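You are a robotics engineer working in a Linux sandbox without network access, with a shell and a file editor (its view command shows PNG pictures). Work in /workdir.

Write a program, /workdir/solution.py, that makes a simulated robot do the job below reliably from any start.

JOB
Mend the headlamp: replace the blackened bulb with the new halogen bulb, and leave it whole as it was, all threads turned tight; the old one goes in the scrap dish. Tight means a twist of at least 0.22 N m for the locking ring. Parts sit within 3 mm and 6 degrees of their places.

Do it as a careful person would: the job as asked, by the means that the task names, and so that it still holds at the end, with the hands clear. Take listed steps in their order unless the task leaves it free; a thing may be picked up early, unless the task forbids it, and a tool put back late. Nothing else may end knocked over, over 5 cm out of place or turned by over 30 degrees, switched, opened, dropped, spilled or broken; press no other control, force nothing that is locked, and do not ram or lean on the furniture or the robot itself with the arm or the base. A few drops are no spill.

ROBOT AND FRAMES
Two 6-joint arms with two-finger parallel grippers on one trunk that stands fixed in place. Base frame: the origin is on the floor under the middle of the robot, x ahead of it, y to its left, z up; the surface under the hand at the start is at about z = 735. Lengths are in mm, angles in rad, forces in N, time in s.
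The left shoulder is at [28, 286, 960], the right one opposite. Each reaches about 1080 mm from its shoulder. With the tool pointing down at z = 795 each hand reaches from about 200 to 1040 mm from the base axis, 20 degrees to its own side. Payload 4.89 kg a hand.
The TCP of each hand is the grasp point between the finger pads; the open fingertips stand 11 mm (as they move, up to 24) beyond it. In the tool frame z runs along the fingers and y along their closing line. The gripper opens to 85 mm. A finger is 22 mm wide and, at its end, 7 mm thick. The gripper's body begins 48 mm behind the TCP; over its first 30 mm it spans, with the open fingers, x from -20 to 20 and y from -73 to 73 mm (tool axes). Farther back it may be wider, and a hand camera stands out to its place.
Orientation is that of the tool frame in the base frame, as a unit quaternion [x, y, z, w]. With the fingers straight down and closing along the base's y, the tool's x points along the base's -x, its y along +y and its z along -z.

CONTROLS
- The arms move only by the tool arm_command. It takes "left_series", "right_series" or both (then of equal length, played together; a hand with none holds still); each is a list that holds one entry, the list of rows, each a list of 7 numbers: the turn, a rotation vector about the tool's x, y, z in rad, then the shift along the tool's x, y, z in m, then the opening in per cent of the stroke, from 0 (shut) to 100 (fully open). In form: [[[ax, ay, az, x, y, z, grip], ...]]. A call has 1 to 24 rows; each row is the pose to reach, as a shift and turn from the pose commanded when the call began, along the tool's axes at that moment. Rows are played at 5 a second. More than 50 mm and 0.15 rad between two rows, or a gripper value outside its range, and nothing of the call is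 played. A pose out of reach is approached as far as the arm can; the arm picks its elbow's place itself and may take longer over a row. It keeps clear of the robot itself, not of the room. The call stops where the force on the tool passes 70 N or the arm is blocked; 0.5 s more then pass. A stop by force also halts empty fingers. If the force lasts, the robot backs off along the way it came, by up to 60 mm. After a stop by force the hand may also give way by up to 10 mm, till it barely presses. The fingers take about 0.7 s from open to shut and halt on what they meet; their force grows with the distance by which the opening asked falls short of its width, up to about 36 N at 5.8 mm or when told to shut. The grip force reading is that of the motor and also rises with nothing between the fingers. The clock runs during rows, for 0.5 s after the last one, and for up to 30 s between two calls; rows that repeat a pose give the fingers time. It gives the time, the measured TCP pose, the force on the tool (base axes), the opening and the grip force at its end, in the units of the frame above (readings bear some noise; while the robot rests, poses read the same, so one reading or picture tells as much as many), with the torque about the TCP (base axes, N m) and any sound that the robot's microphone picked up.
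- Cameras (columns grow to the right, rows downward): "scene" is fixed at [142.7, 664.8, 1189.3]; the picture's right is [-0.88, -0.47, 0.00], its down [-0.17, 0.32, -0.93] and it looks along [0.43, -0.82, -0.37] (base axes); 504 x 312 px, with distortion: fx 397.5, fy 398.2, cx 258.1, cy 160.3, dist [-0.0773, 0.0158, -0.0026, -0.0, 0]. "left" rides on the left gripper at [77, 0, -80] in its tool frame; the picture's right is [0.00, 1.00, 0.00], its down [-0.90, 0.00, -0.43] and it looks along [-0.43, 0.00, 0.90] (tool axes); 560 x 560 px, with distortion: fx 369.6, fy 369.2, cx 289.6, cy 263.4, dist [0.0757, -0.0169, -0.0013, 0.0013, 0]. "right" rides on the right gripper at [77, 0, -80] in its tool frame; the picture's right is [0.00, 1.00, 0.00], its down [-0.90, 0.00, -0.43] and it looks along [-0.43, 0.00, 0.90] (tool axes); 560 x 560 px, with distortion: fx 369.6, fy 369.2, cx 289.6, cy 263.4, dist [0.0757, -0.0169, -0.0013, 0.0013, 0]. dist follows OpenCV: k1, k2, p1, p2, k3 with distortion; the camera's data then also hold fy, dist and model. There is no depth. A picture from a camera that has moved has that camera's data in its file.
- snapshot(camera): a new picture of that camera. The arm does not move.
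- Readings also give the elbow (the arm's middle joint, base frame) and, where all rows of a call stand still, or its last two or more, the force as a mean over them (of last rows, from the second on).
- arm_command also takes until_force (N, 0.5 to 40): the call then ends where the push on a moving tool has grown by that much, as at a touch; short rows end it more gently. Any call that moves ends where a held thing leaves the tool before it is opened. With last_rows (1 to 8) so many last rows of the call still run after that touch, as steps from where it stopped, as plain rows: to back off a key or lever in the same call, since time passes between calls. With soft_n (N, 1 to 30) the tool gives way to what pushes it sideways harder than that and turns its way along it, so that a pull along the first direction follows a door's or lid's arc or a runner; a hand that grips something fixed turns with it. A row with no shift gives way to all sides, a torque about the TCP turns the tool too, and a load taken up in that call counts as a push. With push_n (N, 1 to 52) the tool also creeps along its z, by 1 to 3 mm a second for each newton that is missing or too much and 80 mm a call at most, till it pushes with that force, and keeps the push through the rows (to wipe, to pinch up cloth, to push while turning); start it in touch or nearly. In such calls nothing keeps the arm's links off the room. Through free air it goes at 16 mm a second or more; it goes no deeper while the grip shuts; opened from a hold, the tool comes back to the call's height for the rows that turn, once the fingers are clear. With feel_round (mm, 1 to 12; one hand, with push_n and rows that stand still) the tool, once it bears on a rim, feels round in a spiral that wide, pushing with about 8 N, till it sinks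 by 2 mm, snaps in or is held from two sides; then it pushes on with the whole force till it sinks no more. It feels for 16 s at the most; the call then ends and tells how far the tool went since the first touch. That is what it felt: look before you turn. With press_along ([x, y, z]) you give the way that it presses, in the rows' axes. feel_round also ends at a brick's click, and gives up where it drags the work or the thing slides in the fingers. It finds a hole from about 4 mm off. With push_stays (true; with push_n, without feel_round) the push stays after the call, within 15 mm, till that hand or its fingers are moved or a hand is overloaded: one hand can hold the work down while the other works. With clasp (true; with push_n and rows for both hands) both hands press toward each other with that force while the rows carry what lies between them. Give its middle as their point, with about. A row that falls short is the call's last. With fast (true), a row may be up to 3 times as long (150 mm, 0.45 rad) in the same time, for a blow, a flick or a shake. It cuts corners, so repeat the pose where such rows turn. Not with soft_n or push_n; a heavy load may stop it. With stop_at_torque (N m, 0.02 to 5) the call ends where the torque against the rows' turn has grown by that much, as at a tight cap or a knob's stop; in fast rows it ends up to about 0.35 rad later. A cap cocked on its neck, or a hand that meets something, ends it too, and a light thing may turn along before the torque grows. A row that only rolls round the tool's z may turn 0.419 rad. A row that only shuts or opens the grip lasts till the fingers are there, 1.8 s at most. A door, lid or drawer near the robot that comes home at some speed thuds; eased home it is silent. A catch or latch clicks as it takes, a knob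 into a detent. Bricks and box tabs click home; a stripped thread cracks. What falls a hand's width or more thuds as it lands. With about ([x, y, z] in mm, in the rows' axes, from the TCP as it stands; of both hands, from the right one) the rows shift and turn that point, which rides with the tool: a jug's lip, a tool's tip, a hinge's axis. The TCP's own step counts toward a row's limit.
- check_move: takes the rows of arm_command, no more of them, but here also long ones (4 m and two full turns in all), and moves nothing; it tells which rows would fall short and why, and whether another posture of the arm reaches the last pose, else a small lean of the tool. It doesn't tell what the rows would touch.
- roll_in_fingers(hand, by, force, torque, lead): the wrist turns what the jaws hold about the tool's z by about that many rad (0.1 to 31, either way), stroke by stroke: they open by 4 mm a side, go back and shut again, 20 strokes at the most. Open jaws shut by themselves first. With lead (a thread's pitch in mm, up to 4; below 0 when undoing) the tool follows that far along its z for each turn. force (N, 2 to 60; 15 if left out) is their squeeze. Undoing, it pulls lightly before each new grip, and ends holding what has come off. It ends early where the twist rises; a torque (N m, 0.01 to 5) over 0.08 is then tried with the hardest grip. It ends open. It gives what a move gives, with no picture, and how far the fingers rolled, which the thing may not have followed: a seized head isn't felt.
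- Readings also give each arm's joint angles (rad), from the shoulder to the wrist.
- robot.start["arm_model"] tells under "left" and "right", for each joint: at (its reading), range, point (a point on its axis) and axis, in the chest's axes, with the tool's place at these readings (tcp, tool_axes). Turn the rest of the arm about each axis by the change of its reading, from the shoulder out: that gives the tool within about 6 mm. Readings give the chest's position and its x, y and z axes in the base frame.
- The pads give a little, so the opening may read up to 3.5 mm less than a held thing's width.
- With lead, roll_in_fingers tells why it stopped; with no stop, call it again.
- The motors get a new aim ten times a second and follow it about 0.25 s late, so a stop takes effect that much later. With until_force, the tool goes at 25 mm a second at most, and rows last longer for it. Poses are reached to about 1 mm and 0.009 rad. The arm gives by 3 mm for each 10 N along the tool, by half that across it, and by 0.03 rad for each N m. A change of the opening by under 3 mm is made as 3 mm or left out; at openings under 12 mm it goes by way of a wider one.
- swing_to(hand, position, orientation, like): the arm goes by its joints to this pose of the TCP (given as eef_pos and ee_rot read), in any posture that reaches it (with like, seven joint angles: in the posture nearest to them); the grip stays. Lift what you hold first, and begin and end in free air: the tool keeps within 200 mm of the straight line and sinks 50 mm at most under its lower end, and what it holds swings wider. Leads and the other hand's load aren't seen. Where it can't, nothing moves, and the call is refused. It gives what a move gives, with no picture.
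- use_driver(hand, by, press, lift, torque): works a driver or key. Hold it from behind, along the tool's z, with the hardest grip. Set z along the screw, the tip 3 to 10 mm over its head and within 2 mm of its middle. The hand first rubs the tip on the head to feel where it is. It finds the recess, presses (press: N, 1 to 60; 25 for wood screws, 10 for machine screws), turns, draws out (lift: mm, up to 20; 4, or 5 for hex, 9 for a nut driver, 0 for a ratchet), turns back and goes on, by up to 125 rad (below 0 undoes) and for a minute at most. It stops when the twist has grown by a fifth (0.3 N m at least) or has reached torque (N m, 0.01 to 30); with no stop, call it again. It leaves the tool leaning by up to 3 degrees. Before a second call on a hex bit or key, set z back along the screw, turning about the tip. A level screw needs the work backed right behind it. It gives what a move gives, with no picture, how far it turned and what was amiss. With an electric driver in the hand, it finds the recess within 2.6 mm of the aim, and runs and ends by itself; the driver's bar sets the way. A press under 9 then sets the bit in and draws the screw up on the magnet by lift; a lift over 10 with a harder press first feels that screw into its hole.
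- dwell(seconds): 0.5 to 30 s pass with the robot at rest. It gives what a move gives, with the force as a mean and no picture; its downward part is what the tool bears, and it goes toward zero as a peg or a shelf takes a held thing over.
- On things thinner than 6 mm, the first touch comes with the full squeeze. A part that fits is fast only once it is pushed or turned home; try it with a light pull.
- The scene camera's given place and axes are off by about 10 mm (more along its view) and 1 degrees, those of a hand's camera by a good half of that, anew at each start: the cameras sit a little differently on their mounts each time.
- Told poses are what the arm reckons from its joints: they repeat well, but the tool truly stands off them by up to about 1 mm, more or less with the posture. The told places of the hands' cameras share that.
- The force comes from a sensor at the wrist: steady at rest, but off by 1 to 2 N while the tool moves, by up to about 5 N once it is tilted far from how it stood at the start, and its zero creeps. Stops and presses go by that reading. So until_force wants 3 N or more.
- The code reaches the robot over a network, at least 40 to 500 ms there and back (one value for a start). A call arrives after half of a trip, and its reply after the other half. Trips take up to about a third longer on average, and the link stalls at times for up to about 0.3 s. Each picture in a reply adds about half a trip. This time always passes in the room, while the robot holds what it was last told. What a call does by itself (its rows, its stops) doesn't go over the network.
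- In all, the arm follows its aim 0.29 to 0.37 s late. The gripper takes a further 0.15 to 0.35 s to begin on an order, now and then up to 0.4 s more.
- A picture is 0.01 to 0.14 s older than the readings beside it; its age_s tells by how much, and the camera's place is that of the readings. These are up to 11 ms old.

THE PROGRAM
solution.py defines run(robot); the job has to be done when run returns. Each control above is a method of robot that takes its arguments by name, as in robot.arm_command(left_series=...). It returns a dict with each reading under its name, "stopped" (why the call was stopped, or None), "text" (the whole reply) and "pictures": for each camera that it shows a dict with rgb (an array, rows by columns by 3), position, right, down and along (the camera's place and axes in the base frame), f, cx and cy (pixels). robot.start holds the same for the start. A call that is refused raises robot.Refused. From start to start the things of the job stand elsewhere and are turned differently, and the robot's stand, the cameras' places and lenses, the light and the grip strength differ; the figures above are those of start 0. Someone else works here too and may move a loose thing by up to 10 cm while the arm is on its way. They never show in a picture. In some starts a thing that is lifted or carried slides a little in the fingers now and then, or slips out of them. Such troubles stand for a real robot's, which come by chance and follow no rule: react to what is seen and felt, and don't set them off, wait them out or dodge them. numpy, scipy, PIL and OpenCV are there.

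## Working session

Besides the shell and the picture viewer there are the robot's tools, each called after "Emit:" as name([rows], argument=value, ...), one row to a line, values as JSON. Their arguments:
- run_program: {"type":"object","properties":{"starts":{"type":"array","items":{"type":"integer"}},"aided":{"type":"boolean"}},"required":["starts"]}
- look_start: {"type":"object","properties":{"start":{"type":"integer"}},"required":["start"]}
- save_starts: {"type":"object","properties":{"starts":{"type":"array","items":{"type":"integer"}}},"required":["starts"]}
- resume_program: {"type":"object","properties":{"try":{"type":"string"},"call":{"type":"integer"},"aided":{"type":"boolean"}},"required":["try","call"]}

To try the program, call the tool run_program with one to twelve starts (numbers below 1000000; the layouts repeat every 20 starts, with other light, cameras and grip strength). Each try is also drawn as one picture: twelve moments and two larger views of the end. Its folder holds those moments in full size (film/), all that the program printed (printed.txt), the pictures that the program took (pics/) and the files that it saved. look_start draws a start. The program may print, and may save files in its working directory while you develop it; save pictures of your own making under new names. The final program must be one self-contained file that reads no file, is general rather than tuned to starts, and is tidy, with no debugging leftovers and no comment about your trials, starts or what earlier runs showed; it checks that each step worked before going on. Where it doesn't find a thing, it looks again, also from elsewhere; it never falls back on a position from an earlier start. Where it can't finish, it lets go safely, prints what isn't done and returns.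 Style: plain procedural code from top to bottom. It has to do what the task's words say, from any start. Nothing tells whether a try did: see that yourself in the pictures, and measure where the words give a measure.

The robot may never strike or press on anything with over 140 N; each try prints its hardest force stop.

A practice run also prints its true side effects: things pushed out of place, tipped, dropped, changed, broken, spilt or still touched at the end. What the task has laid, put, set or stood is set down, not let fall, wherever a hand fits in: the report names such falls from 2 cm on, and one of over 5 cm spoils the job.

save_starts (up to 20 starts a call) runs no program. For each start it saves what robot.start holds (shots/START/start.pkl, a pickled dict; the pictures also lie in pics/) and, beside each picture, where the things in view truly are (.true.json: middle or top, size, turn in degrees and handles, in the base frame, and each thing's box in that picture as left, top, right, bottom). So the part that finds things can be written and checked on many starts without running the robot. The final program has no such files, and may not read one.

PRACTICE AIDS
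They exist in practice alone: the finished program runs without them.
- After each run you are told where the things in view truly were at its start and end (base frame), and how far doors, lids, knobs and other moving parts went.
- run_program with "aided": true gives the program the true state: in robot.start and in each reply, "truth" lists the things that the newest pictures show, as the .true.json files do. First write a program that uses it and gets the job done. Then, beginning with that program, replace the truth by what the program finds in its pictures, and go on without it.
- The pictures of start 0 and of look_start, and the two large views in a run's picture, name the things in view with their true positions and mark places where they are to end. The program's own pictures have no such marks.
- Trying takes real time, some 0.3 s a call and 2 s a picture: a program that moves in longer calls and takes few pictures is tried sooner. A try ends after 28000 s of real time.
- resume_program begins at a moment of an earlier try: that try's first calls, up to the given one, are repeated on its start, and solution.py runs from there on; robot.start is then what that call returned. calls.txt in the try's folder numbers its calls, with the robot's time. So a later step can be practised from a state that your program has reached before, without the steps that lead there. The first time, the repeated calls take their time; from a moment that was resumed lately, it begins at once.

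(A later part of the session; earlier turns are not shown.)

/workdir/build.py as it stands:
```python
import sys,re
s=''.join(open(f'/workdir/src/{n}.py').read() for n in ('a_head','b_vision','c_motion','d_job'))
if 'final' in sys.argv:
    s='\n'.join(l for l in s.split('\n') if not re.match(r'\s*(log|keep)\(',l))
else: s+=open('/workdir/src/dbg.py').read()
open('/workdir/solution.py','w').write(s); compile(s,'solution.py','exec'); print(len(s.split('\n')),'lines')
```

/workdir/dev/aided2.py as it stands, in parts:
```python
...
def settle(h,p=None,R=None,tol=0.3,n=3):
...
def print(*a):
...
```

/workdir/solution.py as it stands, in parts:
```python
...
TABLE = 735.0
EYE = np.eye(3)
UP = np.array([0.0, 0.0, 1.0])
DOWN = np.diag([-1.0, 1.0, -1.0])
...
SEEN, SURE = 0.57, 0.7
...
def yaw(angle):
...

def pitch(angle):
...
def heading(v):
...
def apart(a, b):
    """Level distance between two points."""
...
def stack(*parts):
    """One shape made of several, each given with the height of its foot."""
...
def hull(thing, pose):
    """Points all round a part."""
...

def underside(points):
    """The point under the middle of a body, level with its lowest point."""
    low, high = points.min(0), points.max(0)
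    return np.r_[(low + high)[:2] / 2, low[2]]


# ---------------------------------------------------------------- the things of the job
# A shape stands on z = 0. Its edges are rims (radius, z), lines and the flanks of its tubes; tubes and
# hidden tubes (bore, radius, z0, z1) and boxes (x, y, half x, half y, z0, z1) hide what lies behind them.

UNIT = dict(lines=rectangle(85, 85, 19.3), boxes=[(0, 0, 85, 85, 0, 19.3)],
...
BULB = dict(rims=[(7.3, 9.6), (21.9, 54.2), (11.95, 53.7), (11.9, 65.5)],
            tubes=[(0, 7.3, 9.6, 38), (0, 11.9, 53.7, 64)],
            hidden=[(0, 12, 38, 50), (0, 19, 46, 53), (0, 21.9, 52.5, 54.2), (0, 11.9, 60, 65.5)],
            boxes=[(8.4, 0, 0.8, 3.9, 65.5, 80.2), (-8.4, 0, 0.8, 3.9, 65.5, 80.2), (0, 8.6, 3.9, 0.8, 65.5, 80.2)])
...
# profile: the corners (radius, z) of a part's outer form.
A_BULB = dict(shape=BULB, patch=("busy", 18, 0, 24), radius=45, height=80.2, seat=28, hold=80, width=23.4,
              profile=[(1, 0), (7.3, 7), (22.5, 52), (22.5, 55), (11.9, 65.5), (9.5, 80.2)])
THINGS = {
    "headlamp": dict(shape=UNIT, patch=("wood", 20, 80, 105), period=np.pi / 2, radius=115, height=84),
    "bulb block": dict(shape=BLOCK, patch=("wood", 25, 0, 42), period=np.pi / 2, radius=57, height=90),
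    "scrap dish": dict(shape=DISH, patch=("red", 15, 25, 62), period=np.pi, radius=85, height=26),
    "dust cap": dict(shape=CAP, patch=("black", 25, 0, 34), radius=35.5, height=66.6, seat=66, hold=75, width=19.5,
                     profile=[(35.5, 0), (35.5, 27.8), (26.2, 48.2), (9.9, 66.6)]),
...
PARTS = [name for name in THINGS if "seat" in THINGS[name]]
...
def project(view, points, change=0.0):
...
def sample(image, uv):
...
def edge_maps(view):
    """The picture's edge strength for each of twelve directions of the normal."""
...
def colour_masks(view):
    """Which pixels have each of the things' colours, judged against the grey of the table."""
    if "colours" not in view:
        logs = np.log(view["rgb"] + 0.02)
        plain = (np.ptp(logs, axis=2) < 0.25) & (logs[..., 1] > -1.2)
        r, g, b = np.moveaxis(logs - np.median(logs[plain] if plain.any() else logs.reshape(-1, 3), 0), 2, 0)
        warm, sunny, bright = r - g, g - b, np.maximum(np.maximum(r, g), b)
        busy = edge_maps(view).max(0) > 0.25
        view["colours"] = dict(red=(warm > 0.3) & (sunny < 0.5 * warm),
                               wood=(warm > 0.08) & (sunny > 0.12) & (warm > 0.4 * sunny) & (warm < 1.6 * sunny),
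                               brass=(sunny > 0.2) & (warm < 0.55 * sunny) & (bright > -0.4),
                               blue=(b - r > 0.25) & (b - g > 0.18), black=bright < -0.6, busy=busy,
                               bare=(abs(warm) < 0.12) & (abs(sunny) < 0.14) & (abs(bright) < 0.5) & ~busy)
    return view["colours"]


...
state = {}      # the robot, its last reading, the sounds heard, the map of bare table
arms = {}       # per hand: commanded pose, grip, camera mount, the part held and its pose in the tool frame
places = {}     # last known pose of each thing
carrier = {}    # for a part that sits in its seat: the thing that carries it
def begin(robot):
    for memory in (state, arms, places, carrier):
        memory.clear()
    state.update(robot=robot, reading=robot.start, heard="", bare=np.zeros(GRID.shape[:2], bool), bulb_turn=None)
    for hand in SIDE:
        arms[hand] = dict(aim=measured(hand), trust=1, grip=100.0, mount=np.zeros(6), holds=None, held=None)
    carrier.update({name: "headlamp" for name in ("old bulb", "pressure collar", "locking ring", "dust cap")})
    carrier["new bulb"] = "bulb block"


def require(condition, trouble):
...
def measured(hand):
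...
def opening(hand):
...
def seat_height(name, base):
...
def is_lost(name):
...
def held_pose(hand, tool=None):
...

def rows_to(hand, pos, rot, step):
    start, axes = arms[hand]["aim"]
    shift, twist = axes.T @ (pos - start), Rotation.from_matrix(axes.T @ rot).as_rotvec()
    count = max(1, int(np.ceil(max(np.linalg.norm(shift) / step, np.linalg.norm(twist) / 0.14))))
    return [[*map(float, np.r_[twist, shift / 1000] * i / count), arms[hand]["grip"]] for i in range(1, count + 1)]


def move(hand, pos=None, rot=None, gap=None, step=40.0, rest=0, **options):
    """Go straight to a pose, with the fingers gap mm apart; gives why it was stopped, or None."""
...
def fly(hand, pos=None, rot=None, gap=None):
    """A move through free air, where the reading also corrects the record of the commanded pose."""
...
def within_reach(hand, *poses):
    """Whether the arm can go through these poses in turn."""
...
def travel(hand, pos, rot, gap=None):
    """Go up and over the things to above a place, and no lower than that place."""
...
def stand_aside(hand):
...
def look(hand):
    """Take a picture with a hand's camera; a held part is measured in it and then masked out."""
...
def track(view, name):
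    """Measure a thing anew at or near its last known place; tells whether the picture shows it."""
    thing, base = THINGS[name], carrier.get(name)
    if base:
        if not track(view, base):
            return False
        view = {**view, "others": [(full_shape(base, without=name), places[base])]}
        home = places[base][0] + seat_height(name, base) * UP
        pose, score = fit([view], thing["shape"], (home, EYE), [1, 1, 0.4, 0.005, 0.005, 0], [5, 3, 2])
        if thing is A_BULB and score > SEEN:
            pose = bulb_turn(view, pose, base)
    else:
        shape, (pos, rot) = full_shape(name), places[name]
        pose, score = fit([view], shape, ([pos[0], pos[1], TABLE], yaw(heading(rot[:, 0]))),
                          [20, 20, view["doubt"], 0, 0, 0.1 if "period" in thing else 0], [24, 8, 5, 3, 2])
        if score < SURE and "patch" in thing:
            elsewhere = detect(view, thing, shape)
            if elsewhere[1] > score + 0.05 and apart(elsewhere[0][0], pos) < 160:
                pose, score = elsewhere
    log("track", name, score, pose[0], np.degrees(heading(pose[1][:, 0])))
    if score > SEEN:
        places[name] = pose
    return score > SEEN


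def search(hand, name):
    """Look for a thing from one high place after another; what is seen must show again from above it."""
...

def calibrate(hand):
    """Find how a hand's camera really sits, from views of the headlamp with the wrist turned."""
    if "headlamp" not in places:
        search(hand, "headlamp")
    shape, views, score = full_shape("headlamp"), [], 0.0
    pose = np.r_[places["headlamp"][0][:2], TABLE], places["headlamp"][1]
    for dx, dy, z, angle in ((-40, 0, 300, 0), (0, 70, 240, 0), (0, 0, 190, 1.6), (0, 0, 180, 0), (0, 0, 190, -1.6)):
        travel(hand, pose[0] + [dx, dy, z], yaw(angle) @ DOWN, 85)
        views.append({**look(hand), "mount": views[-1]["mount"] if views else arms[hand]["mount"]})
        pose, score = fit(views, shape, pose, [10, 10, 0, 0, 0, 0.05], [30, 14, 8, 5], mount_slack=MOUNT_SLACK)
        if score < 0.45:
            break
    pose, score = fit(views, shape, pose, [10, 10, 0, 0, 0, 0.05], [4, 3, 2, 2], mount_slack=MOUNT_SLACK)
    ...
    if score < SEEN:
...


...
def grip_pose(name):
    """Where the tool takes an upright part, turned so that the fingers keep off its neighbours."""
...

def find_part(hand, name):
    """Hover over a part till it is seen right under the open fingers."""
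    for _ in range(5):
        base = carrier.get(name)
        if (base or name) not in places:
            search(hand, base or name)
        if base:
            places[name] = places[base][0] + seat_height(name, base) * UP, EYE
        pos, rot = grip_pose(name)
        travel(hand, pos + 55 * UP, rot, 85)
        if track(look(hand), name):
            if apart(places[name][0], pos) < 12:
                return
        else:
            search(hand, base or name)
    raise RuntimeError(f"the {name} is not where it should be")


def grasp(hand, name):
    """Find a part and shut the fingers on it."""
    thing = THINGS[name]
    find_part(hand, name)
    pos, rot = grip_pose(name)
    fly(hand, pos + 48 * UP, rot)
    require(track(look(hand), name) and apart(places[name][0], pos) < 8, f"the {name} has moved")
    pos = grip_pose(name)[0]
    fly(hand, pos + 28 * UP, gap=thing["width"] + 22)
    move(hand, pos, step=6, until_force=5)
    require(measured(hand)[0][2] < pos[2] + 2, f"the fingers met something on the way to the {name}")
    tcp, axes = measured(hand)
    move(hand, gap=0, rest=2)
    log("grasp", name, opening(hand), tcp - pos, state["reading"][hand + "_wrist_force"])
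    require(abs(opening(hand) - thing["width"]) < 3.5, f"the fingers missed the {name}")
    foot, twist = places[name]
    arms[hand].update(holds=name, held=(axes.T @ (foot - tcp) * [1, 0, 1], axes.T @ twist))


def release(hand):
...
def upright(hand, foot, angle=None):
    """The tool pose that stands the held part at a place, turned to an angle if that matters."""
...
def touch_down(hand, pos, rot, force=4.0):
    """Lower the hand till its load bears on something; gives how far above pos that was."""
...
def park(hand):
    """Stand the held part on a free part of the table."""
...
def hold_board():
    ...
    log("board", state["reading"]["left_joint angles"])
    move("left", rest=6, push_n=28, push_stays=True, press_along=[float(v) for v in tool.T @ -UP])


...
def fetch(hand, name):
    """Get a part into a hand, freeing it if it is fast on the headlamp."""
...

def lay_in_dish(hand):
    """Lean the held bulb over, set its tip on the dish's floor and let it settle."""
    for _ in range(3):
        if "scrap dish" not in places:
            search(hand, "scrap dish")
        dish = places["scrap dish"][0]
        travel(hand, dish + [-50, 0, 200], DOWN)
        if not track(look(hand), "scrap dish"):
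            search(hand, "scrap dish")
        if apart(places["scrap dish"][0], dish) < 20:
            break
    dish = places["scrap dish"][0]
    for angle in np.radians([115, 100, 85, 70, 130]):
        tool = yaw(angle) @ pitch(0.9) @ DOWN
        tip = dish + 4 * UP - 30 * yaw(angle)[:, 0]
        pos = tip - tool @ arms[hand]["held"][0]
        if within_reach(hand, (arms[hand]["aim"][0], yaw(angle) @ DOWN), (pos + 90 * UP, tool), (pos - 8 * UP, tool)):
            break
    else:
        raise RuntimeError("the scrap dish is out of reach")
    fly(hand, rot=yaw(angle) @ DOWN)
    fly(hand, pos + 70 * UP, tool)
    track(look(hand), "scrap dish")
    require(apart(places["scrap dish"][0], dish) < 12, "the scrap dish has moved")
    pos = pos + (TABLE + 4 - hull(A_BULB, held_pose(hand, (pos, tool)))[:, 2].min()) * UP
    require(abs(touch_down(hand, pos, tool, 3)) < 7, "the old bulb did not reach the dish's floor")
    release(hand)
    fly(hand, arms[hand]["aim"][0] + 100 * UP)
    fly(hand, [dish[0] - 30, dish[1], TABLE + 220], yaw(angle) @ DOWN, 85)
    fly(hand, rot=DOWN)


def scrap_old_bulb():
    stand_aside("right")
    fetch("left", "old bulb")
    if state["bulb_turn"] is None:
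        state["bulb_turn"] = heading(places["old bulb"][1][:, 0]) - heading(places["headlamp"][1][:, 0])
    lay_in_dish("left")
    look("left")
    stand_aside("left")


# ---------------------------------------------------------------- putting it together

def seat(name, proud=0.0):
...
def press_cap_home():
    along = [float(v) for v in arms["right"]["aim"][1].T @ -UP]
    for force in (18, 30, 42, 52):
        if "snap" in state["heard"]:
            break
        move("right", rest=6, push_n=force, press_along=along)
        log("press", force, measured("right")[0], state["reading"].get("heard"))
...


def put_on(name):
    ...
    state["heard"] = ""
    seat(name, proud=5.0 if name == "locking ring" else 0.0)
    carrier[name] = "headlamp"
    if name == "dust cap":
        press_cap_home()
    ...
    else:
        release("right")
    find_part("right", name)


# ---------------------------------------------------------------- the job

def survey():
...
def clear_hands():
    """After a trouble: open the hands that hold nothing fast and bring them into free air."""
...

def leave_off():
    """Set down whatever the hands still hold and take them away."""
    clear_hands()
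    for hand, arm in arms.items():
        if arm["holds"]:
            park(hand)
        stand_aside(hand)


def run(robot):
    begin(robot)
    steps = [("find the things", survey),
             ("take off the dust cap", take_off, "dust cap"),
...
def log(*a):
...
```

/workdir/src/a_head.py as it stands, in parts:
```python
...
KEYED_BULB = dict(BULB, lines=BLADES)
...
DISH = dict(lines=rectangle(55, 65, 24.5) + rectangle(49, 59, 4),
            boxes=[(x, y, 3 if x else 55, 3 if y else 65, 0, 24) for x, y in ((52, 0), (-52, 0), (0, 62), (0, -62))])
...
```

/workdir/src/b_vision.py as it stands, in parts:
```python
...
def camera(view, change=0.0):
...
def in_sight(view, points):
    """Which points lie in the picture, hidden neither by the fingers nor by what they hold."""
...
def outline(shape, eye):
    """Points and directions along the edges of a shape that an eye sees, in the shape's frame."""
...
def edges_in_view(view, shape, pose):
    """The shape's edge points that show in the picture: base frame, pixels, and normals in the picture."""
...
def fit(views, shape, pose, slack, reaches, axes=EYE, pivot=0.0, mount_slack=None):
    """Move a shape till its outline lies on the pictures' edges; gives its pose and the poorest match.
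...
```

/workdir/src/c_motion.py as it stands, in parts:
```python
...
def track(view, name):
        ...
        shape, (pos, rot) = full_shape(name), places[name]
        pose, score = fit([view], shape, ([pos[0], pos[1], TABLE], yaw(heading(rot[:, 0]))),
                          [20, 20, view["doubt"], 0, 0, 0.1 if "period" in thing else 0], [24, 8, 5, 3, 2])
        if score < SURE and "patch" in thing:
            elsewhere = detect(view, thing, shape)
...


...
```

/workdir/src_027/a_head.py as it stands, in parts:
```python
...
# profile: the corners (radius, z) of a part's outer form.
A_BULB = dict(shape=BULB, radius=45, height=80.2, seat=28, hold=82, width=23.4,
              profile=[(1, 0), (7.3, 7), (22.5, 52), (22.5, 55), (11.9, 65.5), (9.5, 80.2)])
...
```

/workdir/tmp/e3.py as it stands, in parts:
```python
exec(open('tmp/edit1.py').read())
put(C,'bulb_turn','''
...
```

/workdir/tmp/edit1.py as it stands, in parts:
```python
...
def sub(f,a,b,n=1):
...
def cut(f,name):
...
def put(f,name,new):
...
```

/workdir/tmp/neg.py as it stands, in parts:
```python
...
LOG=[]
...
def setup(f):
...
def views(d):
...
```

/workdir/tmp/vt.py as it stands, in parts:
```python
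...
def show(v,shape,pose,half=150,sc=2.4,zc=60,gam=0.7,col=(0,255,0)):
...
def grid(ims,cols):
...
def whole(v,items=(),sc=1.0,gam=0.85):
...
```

View /workdir/tmp/o.png

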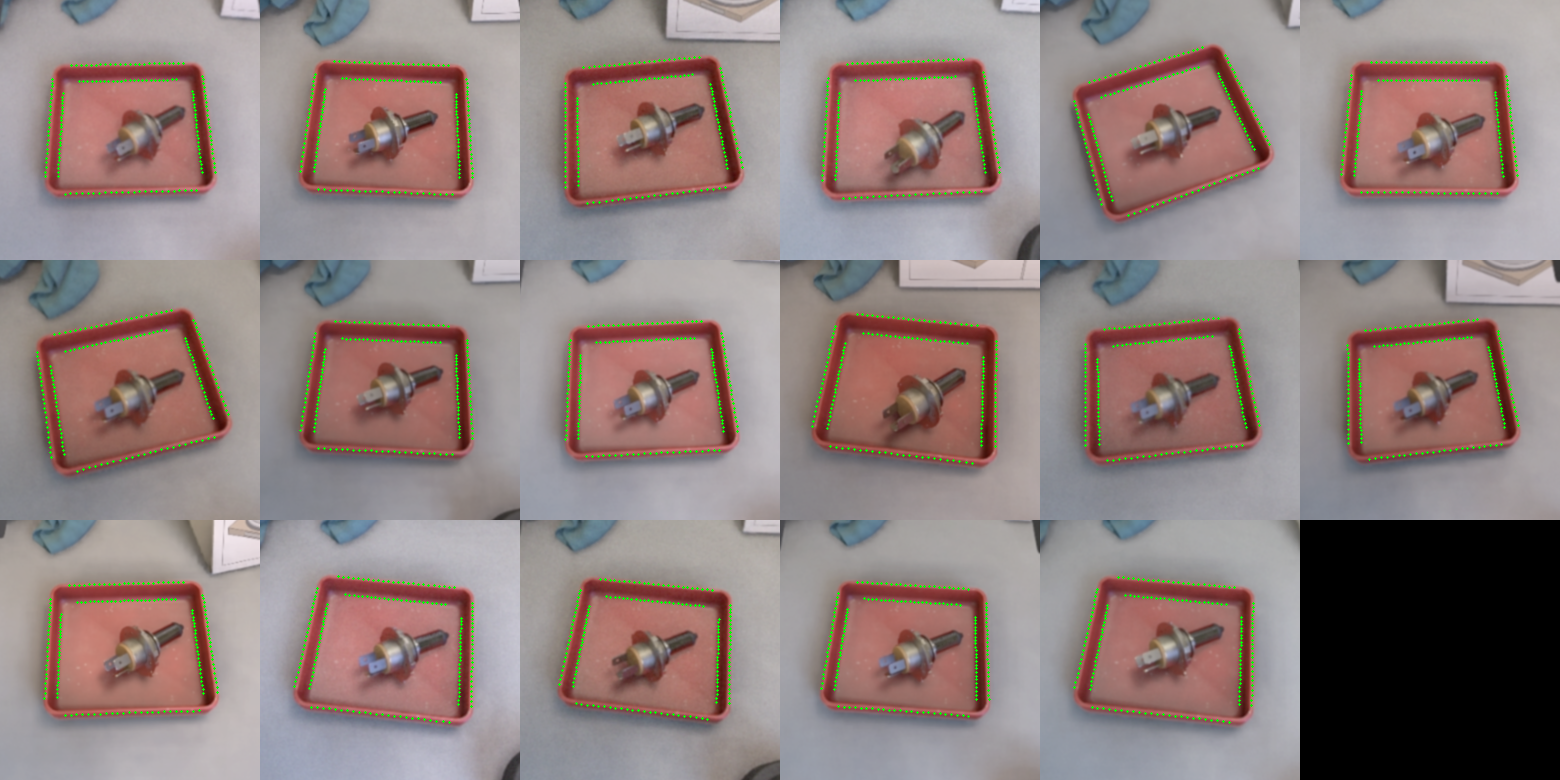

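```bash
cd /workdir; cat > tmp/e4.py <<'EOF'
exec(open('tmp/edit1.py').read())
sub(A,'''A_BULB = dict(shape=BULB, patch=("busy", 18, 0, 24), radius=45,''','''A_BULB = dict(shape=BULB, radius=45,''')
cut(A,'underside')
sub(A,'\n\n\n# ---------------------------------------------------------------- the things','\n\n\n# ---------------------------------------------------------------- the things')
s=open(A).read().rstrip('\n')+'\nBULB_HOMES = {"old bulb": "headlamp", "new bulb": "bulb block"}\n\n'; open(A,'w').write(s)
sub(B,'''        busy = edge_maps(view).max(0) > 0.25
''','''        smooth = edge_maps(view).max(0) < 0.25
''')
sub(B,'''black=bright < -0.6, busy=busy,''','''black=bright < -0.6,''')
sub(B,"& ~busy)","& smooth)")
sub(C,'''    carrier.update({name: "headlamp" for name in ("old bulb", "pressure collar", "locking ring", "dust cap")})
    carrier["new bulb"] = "bulb block"
''','''    carrier.update({name: BULB_HOMES.get(name, "headlamp") for name in PARTS})
''')
sub(C,'''        if score < SURE and "patch" in thing:''','''        if score < SURE:''')
sub(C,'''def calibrate(hand):''','''def look_at(hand, name):
    """Hover high over a thing till it is seen below the hand; gives that picture."""
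    for _ in range(4):
        if name not in places:
            search(hand, name)
        pos = places[name][0]
        travel(hand, pos + [-40, 0, 210], DOWN)
        view = look(hand)
        if not track(view, name):
            search(hand, name)
        elif apart(places[name][0], pos) < 20:
            return view
    raise RuntimeError(f"the {name} is not where it should be")


def find_lost(hand, name):
    """Look for a part that slipped out: in the seats that it can fall back into, then on the table."""
    for base in sorted({"headlamp", BULB_HOMES.get(name, "headlamp")}):
        travel(hand, places[base][0] + 190 * UP, DOWN, 85)
        carrier[name] = base
        if track(look(hand), name):
            return
        del carrier[name]
    require(name not in BULB_HOMES, f"the {name} has fallen out of its seat's reach")
    search(hand, name)


def calibrate(hand):''')
sub(C,'f"the {name} has fallen out of its seat\'s reach"','f"the {name} is in no seat that it could be taken from"')
put(D,'find_part','''
def find_part(hand, name):
    """Hover over a part till it is seen right under the open fingers."""
    if is_lost(name):
        find_lost(hand, name)
    base = carrier.get(name)
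    for _ in range(5):
        if (base or name) not in places:
            search(hand, base or name)
        if base:
            places[name] = places[base][0] + seat_height(name, base) * UP, EYE
        pos, rot = grip_pose(name)
        travel(hand, pos + 55 * UP, rot, 85)
        if not track(look(hand), name):
            search(hand, base or name)
        elif apart(places[name][0], pos) < 12:
            return
    raise RuntimeError(f"the {name} is not where it should be")
''')
put(D,'grasp','''
def grasp(hand, name):
    """Find a part and shut the fingers on it."""
    thing = THINGS[name]
    find_part(hand, name)
    pos, rot = grip_pose(name)
    fly(hand, pos + 48 * UP, rot)
    require(track(look(hand), name) and apart(places[name][0], pos) < 8, f"the {name} has moved")
    pos = grip_pose(name)[0]
    fly(hand, pos + 28 * UP, gap=thing["width"] + 22)
    move(hand, pos, step=6, until_force=5)
    require(measured(hand)[0][2] < pos[2] + 2, f"the fingers met something on the way to the {name}")
    tcp, axes = measured(hand)
    move(hand, gap=0, rest=2)
    log("grasp", name, opening(hand), tcp - pos, state["reading"][hand + "_wrist_force"])
    require(abs(opening(hand) - thing["width"]) < 3.5, f"the fingers missed the {name}")
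    foot, twist = places[name]
    arms[hand].update(holds=name, held=(axes.T @ (foot - tcp) * [1, 0, 1], axes.T @ twist))
''')
put(D,'lay_in_dish','''
def lay_in_dish(hand):
    """Lean the held bulb over, set its tip on the dish's floor and let it settle."""
    look_at(hand, "scrap dish")
    dish = places["scrap dish"][0]
    for angle in np.radians([115, 100, 85, 70, 130]):
        tool = yaw(angle) @ pitch(0.9) @ DOWN
        pos = dish + 4 * UP - 30 * yaw(angle)[:, 0] - tool @ arms[hand]["held"][0]
        if within_reach(hand, (arms[hand]["aim"][0], yaw(angle) @ DOWN), (pos + 90 * UP, tool), (pos - 8 * UP, tool)):
            break
    else:
        raise RuntimeError("the scrap dish is out of reach")
    fly(hand, rot=yaw(angle) @ DOWN)
    fly(hand, pos + 70 * UP, tool)
    track(look(hand), "scrap dish")
    require(apart(places["scrap dish"][0], dish) < 12, "the scrap dish has moved")
    pos = pos + (TABLE + 4 - hull(A_BULB, held_pose(hand, (pos, tool)))[:, 2].min()) * UP
    require(abs(touch_down(hand, pos, tool, 3)) < 7, "the old bulb did not reach the dish's floor")
    release(hand)
    del places["old bulb"]
    fly(hand, arms[hand]["aim"][0] + 100 * UP)
    fly(hand, dish + [-40, 0, 210], yaw(angle) @ DOWN, 85)


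def dish_is_filled(hand):
    """Whether something covers a part of the scrap dish's red floor."""
    view = look_at(hand, "scrap dish")
    pos, rot = places["scrap dish"]
    floor = np.stack(np.meshgrid(np.arange(-46, 47), np.arange(-56, 57), [10]), -1)[:, :, 0] @ rot.T + pos
    log("dish", sample(colour_masks(view)["red"].astype(np.float32), project(view, floor)).mean())
    return sample(colour_masks(view)["red"].astype(np.float32), project(view, floor)).mean() < 0.96
''')
put(D,'scrap_old_bulb','''
def scrap_old_bulb():
    stand_aside("right")
    if not (is_lost("old bulb") and dish_is_filled("left")):
        fetch("left", "old bulb")
        if state["bulb_turn"] is None:
            state["bulb_turn"] = heading(places["old bulb"][1][:, 0]) - heading(places["headlamp"][1][:, 0])
        lay_in_dish("left")
        require(dish_is_filled("left"), "the old bulb is not in the scrap dish")
    places["old bulb"] = places["scrap dish"]
    stand_aside("left")
''')
put(D,'seat','''
def seat(hand, base):
    """Lower the held part into its seat; the ring comes to rest on the start of its thread."""
    name = arms[hand]["holds"]
    height = seat_height(name, base) + (5 if name == "locking ring" else 0)
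    play = 3.5 if name == "dust cap" else 1.5

    def target():
        pos, rot = places[base]
        keyed = name in BULB_HOMES and base == "headlamp"
        return upright(hand, pos + height * UP, heading(rot[:, 0]) + state["bulb_turn"] if keyed else None)

    def gap():
        return measured(hand)[0][2] - target()[0][2]

    for _ in range(4):
        if base not in places:
            search(hand, base)
        pos, rot = target()
        travel(hand, pos, rot)
        if not track(look(hand), base):
            search(hand, base)
        elif apart(target()[0], pos) < 5:
            break
    else:
        raise RuntimeError(f"the {base} is not where it should be")
    pos, rot = target()
    require(not move(hand, pos + 22 * UP, rot, step=6, rest=1, until_force=5), f"the {name} met something over its seat")
    track(look(hand), base)
    require(apart(target()[0], pos) < 4, f"the {base} has moved")
    if touch_down(hand, *target()) > play:
        look(hand)
    if gap() > play:
        move(hand, rest=3, push_n=8, feel_round=3, press_along=downward(hand))
        log("felt", name, measured(hand)[0] - target()[0], state["reading"]["stopped"], opening(hand))
    require(-5 < gap() < play + 0.7, f"the {name} does not come to rest in its seat")
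    carrier[name] = base
''')
sub(C,'''def rows_to(''','''def downward(hand):
    """The way down, in the axes of the hand's rows."""
    return [float(v) for v in arms[hand]["aim"][1].T @ -UP]


def rows_to(''')
sub(D,'''press_along=[float(v) for v in tool.T @ -UP])''','''press_along=downward("left"))''')
sub(D,'''    along = [float(v) for v in arms["right"]["aim"][1].T @ -UP]
''','')
sub(D,"press_along=along","press_along=downward(\"right\")")
sub(D,'''    seat(name, proud=5.0 if name == "locking ring" else 0.0)
    carrier[name] = "headlamp"
''','''    seat("right", "headlamp")
''')
sub(D,'''    find_part("right", name)


# ---------------------------------------------------------------- the job''','''    find_part("right", name)
    require(apart(places[name][0], places["headlamp"][0]) < 2, f"the {name} sits askew")


# ---------------------------------------------------------------- the job''')
put(D,'leave_off','''
def leave_off():
    """Set down whatever the hands still hold, a bulb where it came from, and take them away."""
    clear_hands()
    for hand, arm in arms.items():
        if arm["holds"] in BULB_HOMES:
            seat(hand, BULB_HOMES[arm["holds"]])
            release(hand)
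        elif arm["holds"]:
            park(hand)
        stand_aside(hand)
''')
EOF
python3 tmp/e4.py; python3 build.py; python3 -m pyflakes solution.py 2>&1 | head; grep -n "^# ----" -B3 solution.py | head -60
```

```text
1064 lines
python3.13: No module named pyflakes
20-GRID = np.stack(np.meshgrid(np.arange(140, 960, CELL), np.arange(-760, 760, CELL), [TABLE], indexing="ij"), -1)[:, :, 0]
21-
22-
23:# ---------------------------------------------------------------- geometry
--
96-    return np.concatenate(points) @ pose[1].T + pose[0]
97-
98-
99:# ---------------------------------------------------------------- the things of the job
--
144-BULB_HOMES = {"old bulb": "headlamp", "new bulb": "bulb block"}
145-
146-
147:# ---------------------------------------------------------------- seeing
--
390-    return best
391-
392-
393:# ---------------------------------------------------------------- what is known while the job runs
--
456-    return pose[0] - rot @ offset, rot
457-
458-
459:# ---------------------------------------------------------------- moving
--
561-    travel(hand, [400, 460 * SIDE[hand], 1100], DOWN)
562-
563-
564:# ---------------------------------------------------------------- finding things
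--
699-    arms[hand]["mount"] = views[0]["mount"]
700-
701-
702:# ---------------------------------------------------------------- picking up and setting down
--
805-    require(track(look(hand), name), f"the {name} does not stand where it was put")
806-
807-
808:# ---------------------------------------------------------------- taking the headlamp apart
--
913-    stand_aside("left")
914-
915-
916:# ---------------------------------------------------------------- putting it together
--
987-    require(apart(places[name][0], places["headlamp"][0]) < 2, f"the {name} sits askew")
988-
989-
990:# ---------------------------------------------------------------- the job
```

Emit:
run_program(starts=[305,309])

```text
start 305: the program ran to its end; ended at 520 s after 201 calls; force stops 0; side effects: none; picture: runs/030_start305/film.png
truly, at the start (base frame, mm): headlamp unit middle [515.0, -35.0, 777.0], turned -90.0 degrees; halogen bulb middle [514.0, -275.0, 785.0], turned -97.0 degrees; rubber dust cap middle [515.0, -35.0, 835.0], turned -90.0 degrees; scrap dish top [588.0, 247.0, 739.0], turned -87.0 degrees; bulb block middle [513.0, -276.0, 764.0], turned -97.0 degrees; scrap dish middle [588.0, 247.0, 748.0], turned -87.0 degrees; teal work t-shirt middle [804.0, 396.0, 778.0], its own corners (two of the hem, then the upper outer ends) [[679.0, 395.0, 744.0], [827.0, 409.0, 742.0], [713.0, 282.0, 737.0], [722.0, 457.0, 736.0]], the middle of its top edge [941.0, 365.0, 742.0], 14% lying open; headlamp leaflet middle [806.0, -58.0, 868.0], turned -95.0 degrees
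truly, at the end (base frame, mm): headlamp unit middle [515.0, -35.0, 777.0], turned -90.0 degrees; rubber dust cap middle [515.0, -35.0, 835.0], turned -87.0 degrees; blackened bulb middle [591.0, 237.0, 756.0], turned 31.0 degrees; scrap dish top [588.0, 247.0, 739.0], turned -87.0 degrees; bulb block middle [513.0, -276.0, 764.0], turned -97.0 degrees
The headlamp is mended.

start 309: the program ran to its end; ended at 485 s after 213 calls; force stops 0; side effects: none; picture: runs/030_start309/film.png
truly, at the start (base frame, mm): headlamp unit middle [465.0, 15.0, 777.0], turned -90.0 degrees; halogen bulb middle [501.0, -250.0, 785.0], turned -59.0 degrees; rubber dust cap middle [465.0, 15.0, 835.0], turned -90.0 degrees; scrap dish top [550.0, 281.0, 739.0], turned -88.0 degrees; scrap dish middle [550.0, 281.0, 748.0], turned -88.0 degrees; bulb block middle [501.0, -251.0, 764.0], turned -59.0 degrees; headlamp leaflet middle [768.0, 19.0, 868.0], turned -77.0 degrees; teal work t-shirt middle [754.0, 446.0, 778.0], its own corners (two of the hem, then the upper outer ends) [[629.0, 445.0, 744.0], [777.0, 459.0, 742.0], [663.0, 332.0, 737.0], [672.0, 507.0, 736.0]], the middle of its top edge [891.0, 415.0, 742.0], 14% lying open
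truly, at the end (base frame, mm): headlamp unit middle [465.0, 15.0, 777.0], turned -90.0 degrees; rubber dust cap middle [465.0, 15.0, 835.0], turned -90.0 degrees; blackened bulb middle [550.0, 266.0, 755.0], turned 13.0 degrees; scrap dish top [550.0, 281.0, 739.0], turned -88.0 degrees; bulb block middle [501.0, -251.0, 764.0], turned -59.0 degrees; scrap dish middle [550.0, 281.0, 748.0], turned -88.0 degrees
Trying to fit the pressure collar: the fingers missed the pressure collar.
The headlamp is mended.
```

```bash
cd /workdir; python3 tmp/sum.py 'runs/030_*'; grep -n -B8 -A12 TROUBLE runs/030_start309/log.txt | cut -c1-150; grep -h "new bulb" runs/030_start305/log.txt; grep -h " dish " runs/030_*/log.txt | grep -v track; cp -r src src_030
```

```text
030_start305 MOVED 68.0 headlamp [510.06, -43.22]->[514.54, -35.39] pop R-14.0 R-4.9:it has come of R15.9:the twist at t touch cap 1.6 P18s | low: t:dish=0.43 i:ring=0.6 i:bulb=0.6
030_start309 pop R-14.0 R-4.9:it has come of 
    !! 320.9 fit the pressure collar the fingers missed the pressure collar
    R15.9:the twist at t P18s | low: i:ring=0.63 i:bulb=0.59
104-311.6 track headlamp 0.79 [464.74  14.8  735.  ] 0.09
105-311.6 track new bulb 0.8 [464.45  14.68 763.05] 0.09
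106-311.6 ===== done fit the new bulb
107-314.1 v039 right [ 407.3 -156.3  886.8]
108-314.1 track pressure collar 0.79 [ 408.05 -156.59  735.  ] 0.57
109-315.7 v040 right [ 407.9 -156.1  811.8]
110-315.7 track pressure collar 0.85 [ 408.23 -156.98  735.  ] 0.57
111-320.9 grasp pressure collar 0.0 [-0.43  0.18 -0.2 ] [-0.2, -0.7, 0.6]
112:320.9 TROUBLE fit the pressure collar the fingers missed the pressure collar
113-327.4 v041 right [ 408.  -156.7  886.7]
114-327.4 track pressure collar 0.87 [ 316.67 -193.85  735.  ] 0.0
115-329.2 v042 right [ 316.2 -193.7  886.9]
116-329.2 track pressure collar 0.79 [ 317.49 -192.89  735.  ] 0.0
117-331.0 v043 right [ 317.  -193.   812.1]
118-331.0 track pressure collar 0.86 [ 317.59 -193.46  735.  ] 0.0
119-336.0 grasp pressure collar 32.1 [0.31 0.06 0.1 ] [-0.2, -0.8, 0.3]
120-340.0 in hand pressure collar 0.78 [-0.11 -0.02 18.1 ] [0.08 0.12]
121-340.0 v044 right [465.3  14.6 886.3]
122-340.0 track headlamp 0.82 [464.84  14.84 735.  ] 0.05
123-342.0 in hand pressure collar 0.68 [ 0.1  -0.11 18.1 ] [0.11 0.12]
124-342.0 v045 right [465.3  14.7 867.8]
320.1 track new bulb 0.75 [ 513.56 -276.    744.6 ] -7.33
322.3 track new bulb 0.76 [ 513.36 -275.66  744.62] -7.38
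329.1 grasp new bulb 23.2 [-0.06 -0.24  0.18] [0.7, 0.1, 0.2]
333.4 in hand new bulb 0.6 [-0.38 -0.49 18.18] [ 0.09 -0.1 ]
337.3 in hand new bulb 0.64 [-0.43 -0.25 18.18] [ 0.09 -0.1 ]
341.6 touch new bulb [ 0.64  0.53 -0.48] [0.2, 0.2, -0.2] stopped in row 7 (right hand): the force on the tool changed by as much as was asked; the commanded pose now lies on the row's line, as far along as the tool got
346.8 track new bulb 0.79 [514.29 -34.88 763.04] 0.1
346.8 ===== done fit the new bulb
31.3 search scrap dish 0.73 [586.4  247.57 735.  ]
312.7 dish 0.89514446
27.2 search scrap dish 0.74 [549.19 280.47 735.  ]
282.5 dish 0.88500214
```

```bash
cd /workdir; cat > tmp/d2.py <<'EOF'
__name__='x'
exec(open('tmp/neg.py').read())
ims=[]
for d in sorted(glob.glob('runs/030_*')+glob.glob('runs/027_*')):
    V=[x for x in views(d) if x[1] and x[1][0][0]=='scrap dish']
    print(d,[x[1][0][1] for x in V])
    f=V[2][0]; v=setup(f)
    if len(ims)<3 or '030' in d: ims.append(cv2.resize(whole(v,[(DISH,places['scrap dish'])]),None,fx=.6,fy=.6,interpolation=cv2.INTER_AREA))
cv2.imwrite('tmp/o.png',grid(ims,5))
EOF
python3 tmp/d2.py
```

```text
runs/027_start302 [0.82, 0.79, 0.86]
runs/027_start303 [0.63, 0.79, 0.78]
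runs/027_start304 [0.79, 0.82, 0.89]
runs/027_start305 [0.72, 0.91, 0.9]
runs/027_start306 [0.88, 0.79, 0.85]
runs/027_start307 [0.69, 0.85, 0.75]
runs/027_start308 [0.69, 0.87, 0.85]
runs/027_start309 [0.75, 0.89, 0.93]
runs/027_start310 [0.77, 0.8, 0.9]
runs/027_start311 [0.77, 0.82, 0.87]
runs/027_start312 [0.81, 0.91, 0.91]
runs/027_start313 [0.78, 0.85, 0.91]
runs/030_start305 [0.75, 0.91, 0.43, 0.81]
runs/030_start309 [0.7, 0.88, 0.92, 0.81]
```

View /workdir/tmp/o.png

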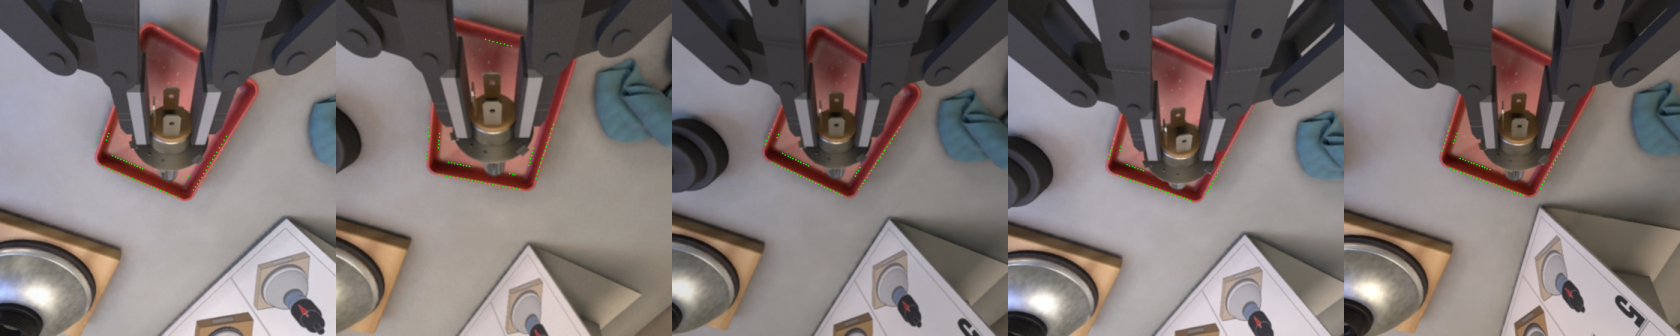

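```bash
cd /workdir; grep -n -A16 "grasp old bulb" runs/030_start305/log.txt | cut -c1-150;  grep -n -A12 "grasp old bulb" runs/030_start309/log.txt | cut -c1-150; cat > tmp/d3.py <<'EOF'
__name__='x'
exec(open('tmp/neg.py').read())
ims=[]
for d in sorted(glob.glob('runs/030_*')):
    V=[x for x in views(d) if x[1] and x[1][0][0]=='scrap dish']
    for k in (1,2):
        v=setup(V[k][0]); v['covered'][:]=0; ims.append(show(v,KEYED_BULB,v['hp'],half=100,sc=2,zc=55))
cv2.imwrite('tmp/o.png',grid(ims,4))
EOF
python3 tmp/d3.py
```

```text
77:284.4 grasp old bulb 23.6 [ 0.31  0.3  -0.61] [0.4, 0.8, -0.5]
78-288.6 in hand old bulb 0.75 [-0.12 -0.14 18.96] [-0.16  0.11]
79-288.6 v031 left [546.6 247.5 944.5]
80-288.6 track scrap dish 0.91 [587.28 247.92 735.  ] 3.48
81-296.0 in hand old bulb 0.66 [ 0.39  0.39 18.96] [-0.18  0.1 ]
82-296.0 v032 left [573.  278.4 859.9]
83-296.0 track scrap dish 0.43 [586.31 232.19 735.  ] 3.73
84-302.3 touch old bulb [ 0.59 -0.13 -0.93] [2.4, 1.2, -0.2] stopped in row 7 (left hand): the force on the tool changed by as much as was asked; the 
85-312.7 v033 left [547.8 247.6 945.2]
86-312.7 track scrap dish 0.81 [586.69 247.9  735.  ] 3.28
87-312.7 dish 0.89514446
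88-317.4 ===== done put the old bulb in the scrap dish
89-320.1 v034 right [ 512.8 -274.7  879.1]
90-320.1 track bulb block 0.81 [ 513.53 -275.91  735.  ] -7.33
91-320.1 track new bulb 0.75 [ 513.56 -276.    744.6 ] -7.33
92-322.3 v035 right [ 513.7 -276.2  872.9]
93-322.3 track bulb block 0.73 [ 513.26 -275.59  735.  ] -7.38
77:257.7 grasp old bulb 23.7 [ 0.36 -0.14 -0.3 ] [0.2, 0.5, 0.2]
78-261.3 in hand old bulb 0.77 [ 0.17 -0.18 17.7 ] [-0.   -0.11]
79-261.3 v031 left [510.4 281.1 944.7]
80-261.3 track scrap dish 0.88 [550.22 280.81 735.  ] 1.99
81-267.8 in hand old bulb 0.83 [ 0.71 -0.32 17.7 ] [ 0.   -0.11]
82-267.8 v032 left [536.7 310.  858.5]
83-267.8 track scrap dish 0.92 [549.96 282.4  735.  ] 2.42
84-273.1 touch old bulb [ 0.38 -0.27 -0.65] [-0.2, 1.8, -2.1] stopped in row 7 (left hand): the force on the tool changed by as much as was asked; the
85-282.5 v033 left [510.4 282.9 945. ]
86-282.5 track scrap dish 0.81 [549.6  280.54 735.  ] 1.84
87-282.5 dish 0.88500214
88-286.4 ===== done put the old bulb in the scrap dish
89-288.9 v034 right [ 500.9 -251.2  879.6]
```

View /workdir/tmp/o.png

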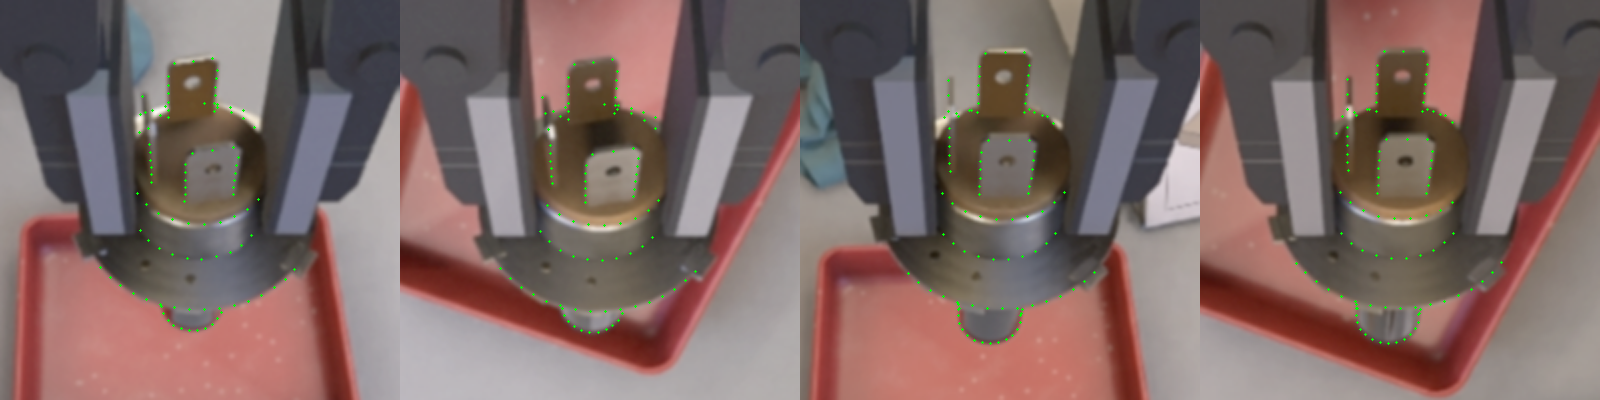

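```bash
cd /workdir; cat > tmp/e5.py <<'EOF'
exec(open('tmp/edit1.py').read())
cut(D,'dish_is_filled')
sub(D,'''def lay_in_dish(hand):''','''def red_floor(view):
    """The share of the scrap dish's floor that shows red in a picture; a bulb covers a tenth of it."""
    pos, rot = places["scrap dish"]
    floor = np.stack(np.meshgrid(np.arange(-46, 47), np.arange(-56, 57), [10]), -1)[:, :, 0] @ rot.T + pos
    red = sample(colour_masks(view)["red"].astype(np.float32), project(view, floor))[..., 0]
    log("dish", np.average(red, weights=in_sight(view, floor) + 1e-6), in_sight(view, floor).mean())
    return np.average(red, weights=in_sight(view, floor) + 1e-6)


def lay_in_dish(hand):''')
sub(D,'''    track(look(hand), "scrap dish")
    require(apart(places["scrap dish"][0], dish) < 12, "the scrap dish has moved")
''','''    require(red_floor(look(hand)) > 0.8, "the scrap dish has moved")
''')
sub(D,'dish_is_filled("left")):','red_floor(look_at("left", "scrap dish")) < 0.96):')
sub(D,'require(dish_is_filled("left"),','require(red_floor(look_at("left", "scrap dish")) < 0.96,')
sub(C,'''        pose, score = fit([view], shape, ([pos[0], pos[1], TABLE], yaw(heading(rot[:, 0]))),
                          [20, 20, view["doubt"], 0, 0, 0.1 if "period" in thing else 0], [24, 8, 5, 3, 2])
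''','''        last, slack = ([pos[0], pos[1], TABLE], yaw(heading(rot[:, 0]))), [20, 20, view["doubt"], 0, 0, 0.1 * ("period" in thing)]
        pose, score = max((fit([view], shape, last, slack, [reach, 8, 5, 3, 2]) for reach in (24, 8)), key=lambda found: found[1])
''')
EOF
python3 tmp/e5.py; python3 build.py; cat > tmp/d4.py <<'EOF'
__name__='x'
exec(open('tmp/neg.py').read())
for d in sorted(glob.glob('runs/030_*')+glob.glob('runs/02[5-7]_*')):
    V=[x for x in views(d) if x[1] and x[1][0][0]=='scrap dish']
    v=setup(V[2][0]); LOG.clear(); r=red_floor(v); row=[round(r,2),round(LOG[-1][2],2)]
    p,R=places['scrap dish']
    for mv in (25,40):
        o=[]
        for a in range(8):
            places['scrap dish']=(p+mv*yaw(a*np.pi/4)[:,0],R); o.append(red_floor(v))
        row.append(np.round(o,1))
    print(d[5:],*row)
EOF
python3 tmp/d4.py
```

```text
1063 lines
025_start200 1.0 0.06 [0.5 0.8 1.  1.  0.7 0.9 0.7 0.9] [0.3 0.4 1.  1.  0.5 0.5 0.4 0.4]
025_start204 1.0 0.09 [0.5 0.8 1.  1.  0.8 0.9 0.7 0.8] [0.2 0.4 1.  1.  0.6 0.5 0.4 0.4]
025_start208 1.0 0.08 [0.6 0.8 1.  1.  0.8 0.9 0.7 0.8] [0.3 0.4 1.  1.  0.6 0.5 0.4 0.4]
026_start300 1.0 0.09 [0.5 0.8 1.  1.  0.8 0.9 0.7 0.8] [0.2 0.4 1.  1.  0.6 0.5 0.4 0.4]
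026_start301 1.0 0.14 [0.7 0.8 1.  1.  0.8 0.8 0.8 0.8] [0.5 0.5 1.  1.  0.5 0.6 0.5 0.5]
027_start302 1.0 0.13 [0.7 1.  1.  0.9 0.7 0.8 0.7 1. ] [0.4 0.6 1.  1.  0.6 0.5 0.5 0.5]
027_start303 1.0 0.15 [0.7 0.8 1.  1.  0.8 0.8 0.8 0.9] [0.4 0.5 1.  1.  0.6 0.5 0.5 0.5]
027_start304 1.0 0.11 [0.6 0.9 1.  0.9 0.8 0.8 0.7 0.9] [0.3 0.5 1.  1.  0.6 0.5 0.5 0.5]
027_start305 0.99 0.07 [0.5 0.7 1.  1.  0.8 0.9 0.7 0.8] [0.2 0.3 1.  1.  0.5 0.5 0.4 0.4]
027_start306 1.0 0.16 [0.6 0.9 1.  0.9 0.8 0.8 0.8 0.8] [0.3 0.5 1.  0.9 0.7 0.5 0.5 0.5]
027_start307 1.0 0.11 [0.6 0.8 1.  1.  0.8 0.9 0.7 0.9] [0.4 0.4 1.  1.  0.6 0.5 0.4 0.5]
027_start308 1.0 0.1 [0.6 0.8 1.  1.  0.8 0.9 0.7 0.9] [0.3 0.4 1.  1.  0.6 0.5 0.5 0.5]
027_start309 1.0 0.12 [0.6 0.8 1.  0.9 0.8 0.9 0.7 0.9] [0.3 0.4 1.  0.9 0.6 0.5 0.5 0.4]
027_start310 1.0 0.09 [0.5 0.9 1.  1.  0.8 0.9 0.7 0.8] [0.2 0.5 1.  1.  0.7 0.5 0.4 0.4]
027_start311 1.0 0.12 [0.5 0.9 1.  0.9 0.8 0.9 0.8 0.8] [0.2 0.5 1.  1.  0.7 0.6 0.5 0.5]
027_start312 1.0 0.07 [0.5 0.9 1.  1.  0.8 0.9 0.7 0.8] [0.2 0.4 1.  1.  0.6 0.5 0.5 0.4]
027_start313 1.0 0.09 [0.6 0.9 1.  1.  0.8 0.8 0.7 0.8] [0.3 0.5 1.  1.  0.7 0.5 0.4 0.4]
030_start305 1.0 0.06 [0.5 0.7 1.  1.  0.7 0.9 0.7 0.8] [0.2 0.3 1.  1.  0.5 0.5 0.4 0.4]
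030_start309 1.0 0.11 [0.6 0.8 1.  0.9 0.8 0.9 0.7 0.9] [0.3 0.4 1.  0.9 0.6 0.5 0.5 0.4]
```

```bash
cd /workdir; cat > tmp/d4.py <<'EOF'
__name__='x'
exec(open('tmp/neg.py').read())
for d in sorted(glob.glob('runs/030_*')+glob.glob('runs/02[5-7]_*')):
    V=[x for x in views(d) if x[1] and x[1][0][0]=='scrap dish']
    v=setup(V[2][0]); LOG.clear(); p,R=places['scrap dish']
    share=len(edges_in_view(v,DISH,(p,R))[0])/len(outline(DISH,(camera(v)[0]-p)@R)[0])
    track(v,'scrap dish'); row=[round(share,2),round(LOG[-1][2],2),round(apart(places['scrap dish'][0],p),1)]
    o=[]
    for a in range(4):
        q=p+45*yaw(a*np.pi/2)[:,0]; places['scrap dish']=(q,R); ok=track(v,'scrap dish'); o.append(f"{int(ok)}/{apart(places['scrap dish'][0],q):.0f}")
    print(d[5:],*row,*o)
EOF
python3 tmp/d4.py
```

```text
025_start200 0.26 0.87 2.8 0/0 0/0 0/0 0/0
025_start204 0.3 0.92 3.4 1/46 1/53 1/45 1/37
025_start208 0.26 0.56 0.0 0/0 0/0 0/0 0/0
026_start300 0.27 0.92 1.8 0/0 0/0 0/0 0/0
026_start301 0.33 0.87 2.3 0/0 0/0 0/0 0/0
027_start302 0.32 0.86 1.8 0/0 0/0 0/0 0/0
027_start303 0.4 0.82 1.4 1/45 1/45 1/45 1/45
027_start304 0.34 0.9 2.6 0/0 0/0 0/0 0/0
027_start305 0.26 0.9 1.9 1/48 1/61 1/47 1/29
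027_start306 0.48 0.86 2.4 1/45 1/45 1/45 1/45
027_start307 0.35 0.78 2.2 1/45 1/44 1/45 1/46
027_start308 0.35 0.84 2.0 0/0 0/0 0/0 0/0
027_start309 0.32 0.92 1.7 0/0 0/0 0/0 0/0
027_start310 0.29 0.91 3.3 1/46 1/44 1/44 1/46
027_start311 0.36 0.87 2.9 1/44 1/45 1/46 1/45
027_start312 0.28 0.91 2.8 0/0 0/0 0/0 0/0
027_start313 0.33 0.92 3.1 1/57 1/54 1/34 1/40
030_start305 0.26 0.55 0.0 0/0 0/0 0/0 0/0
030_start309 0.32 0.91 1.6 0/0 0/0 0/0 0/0
```

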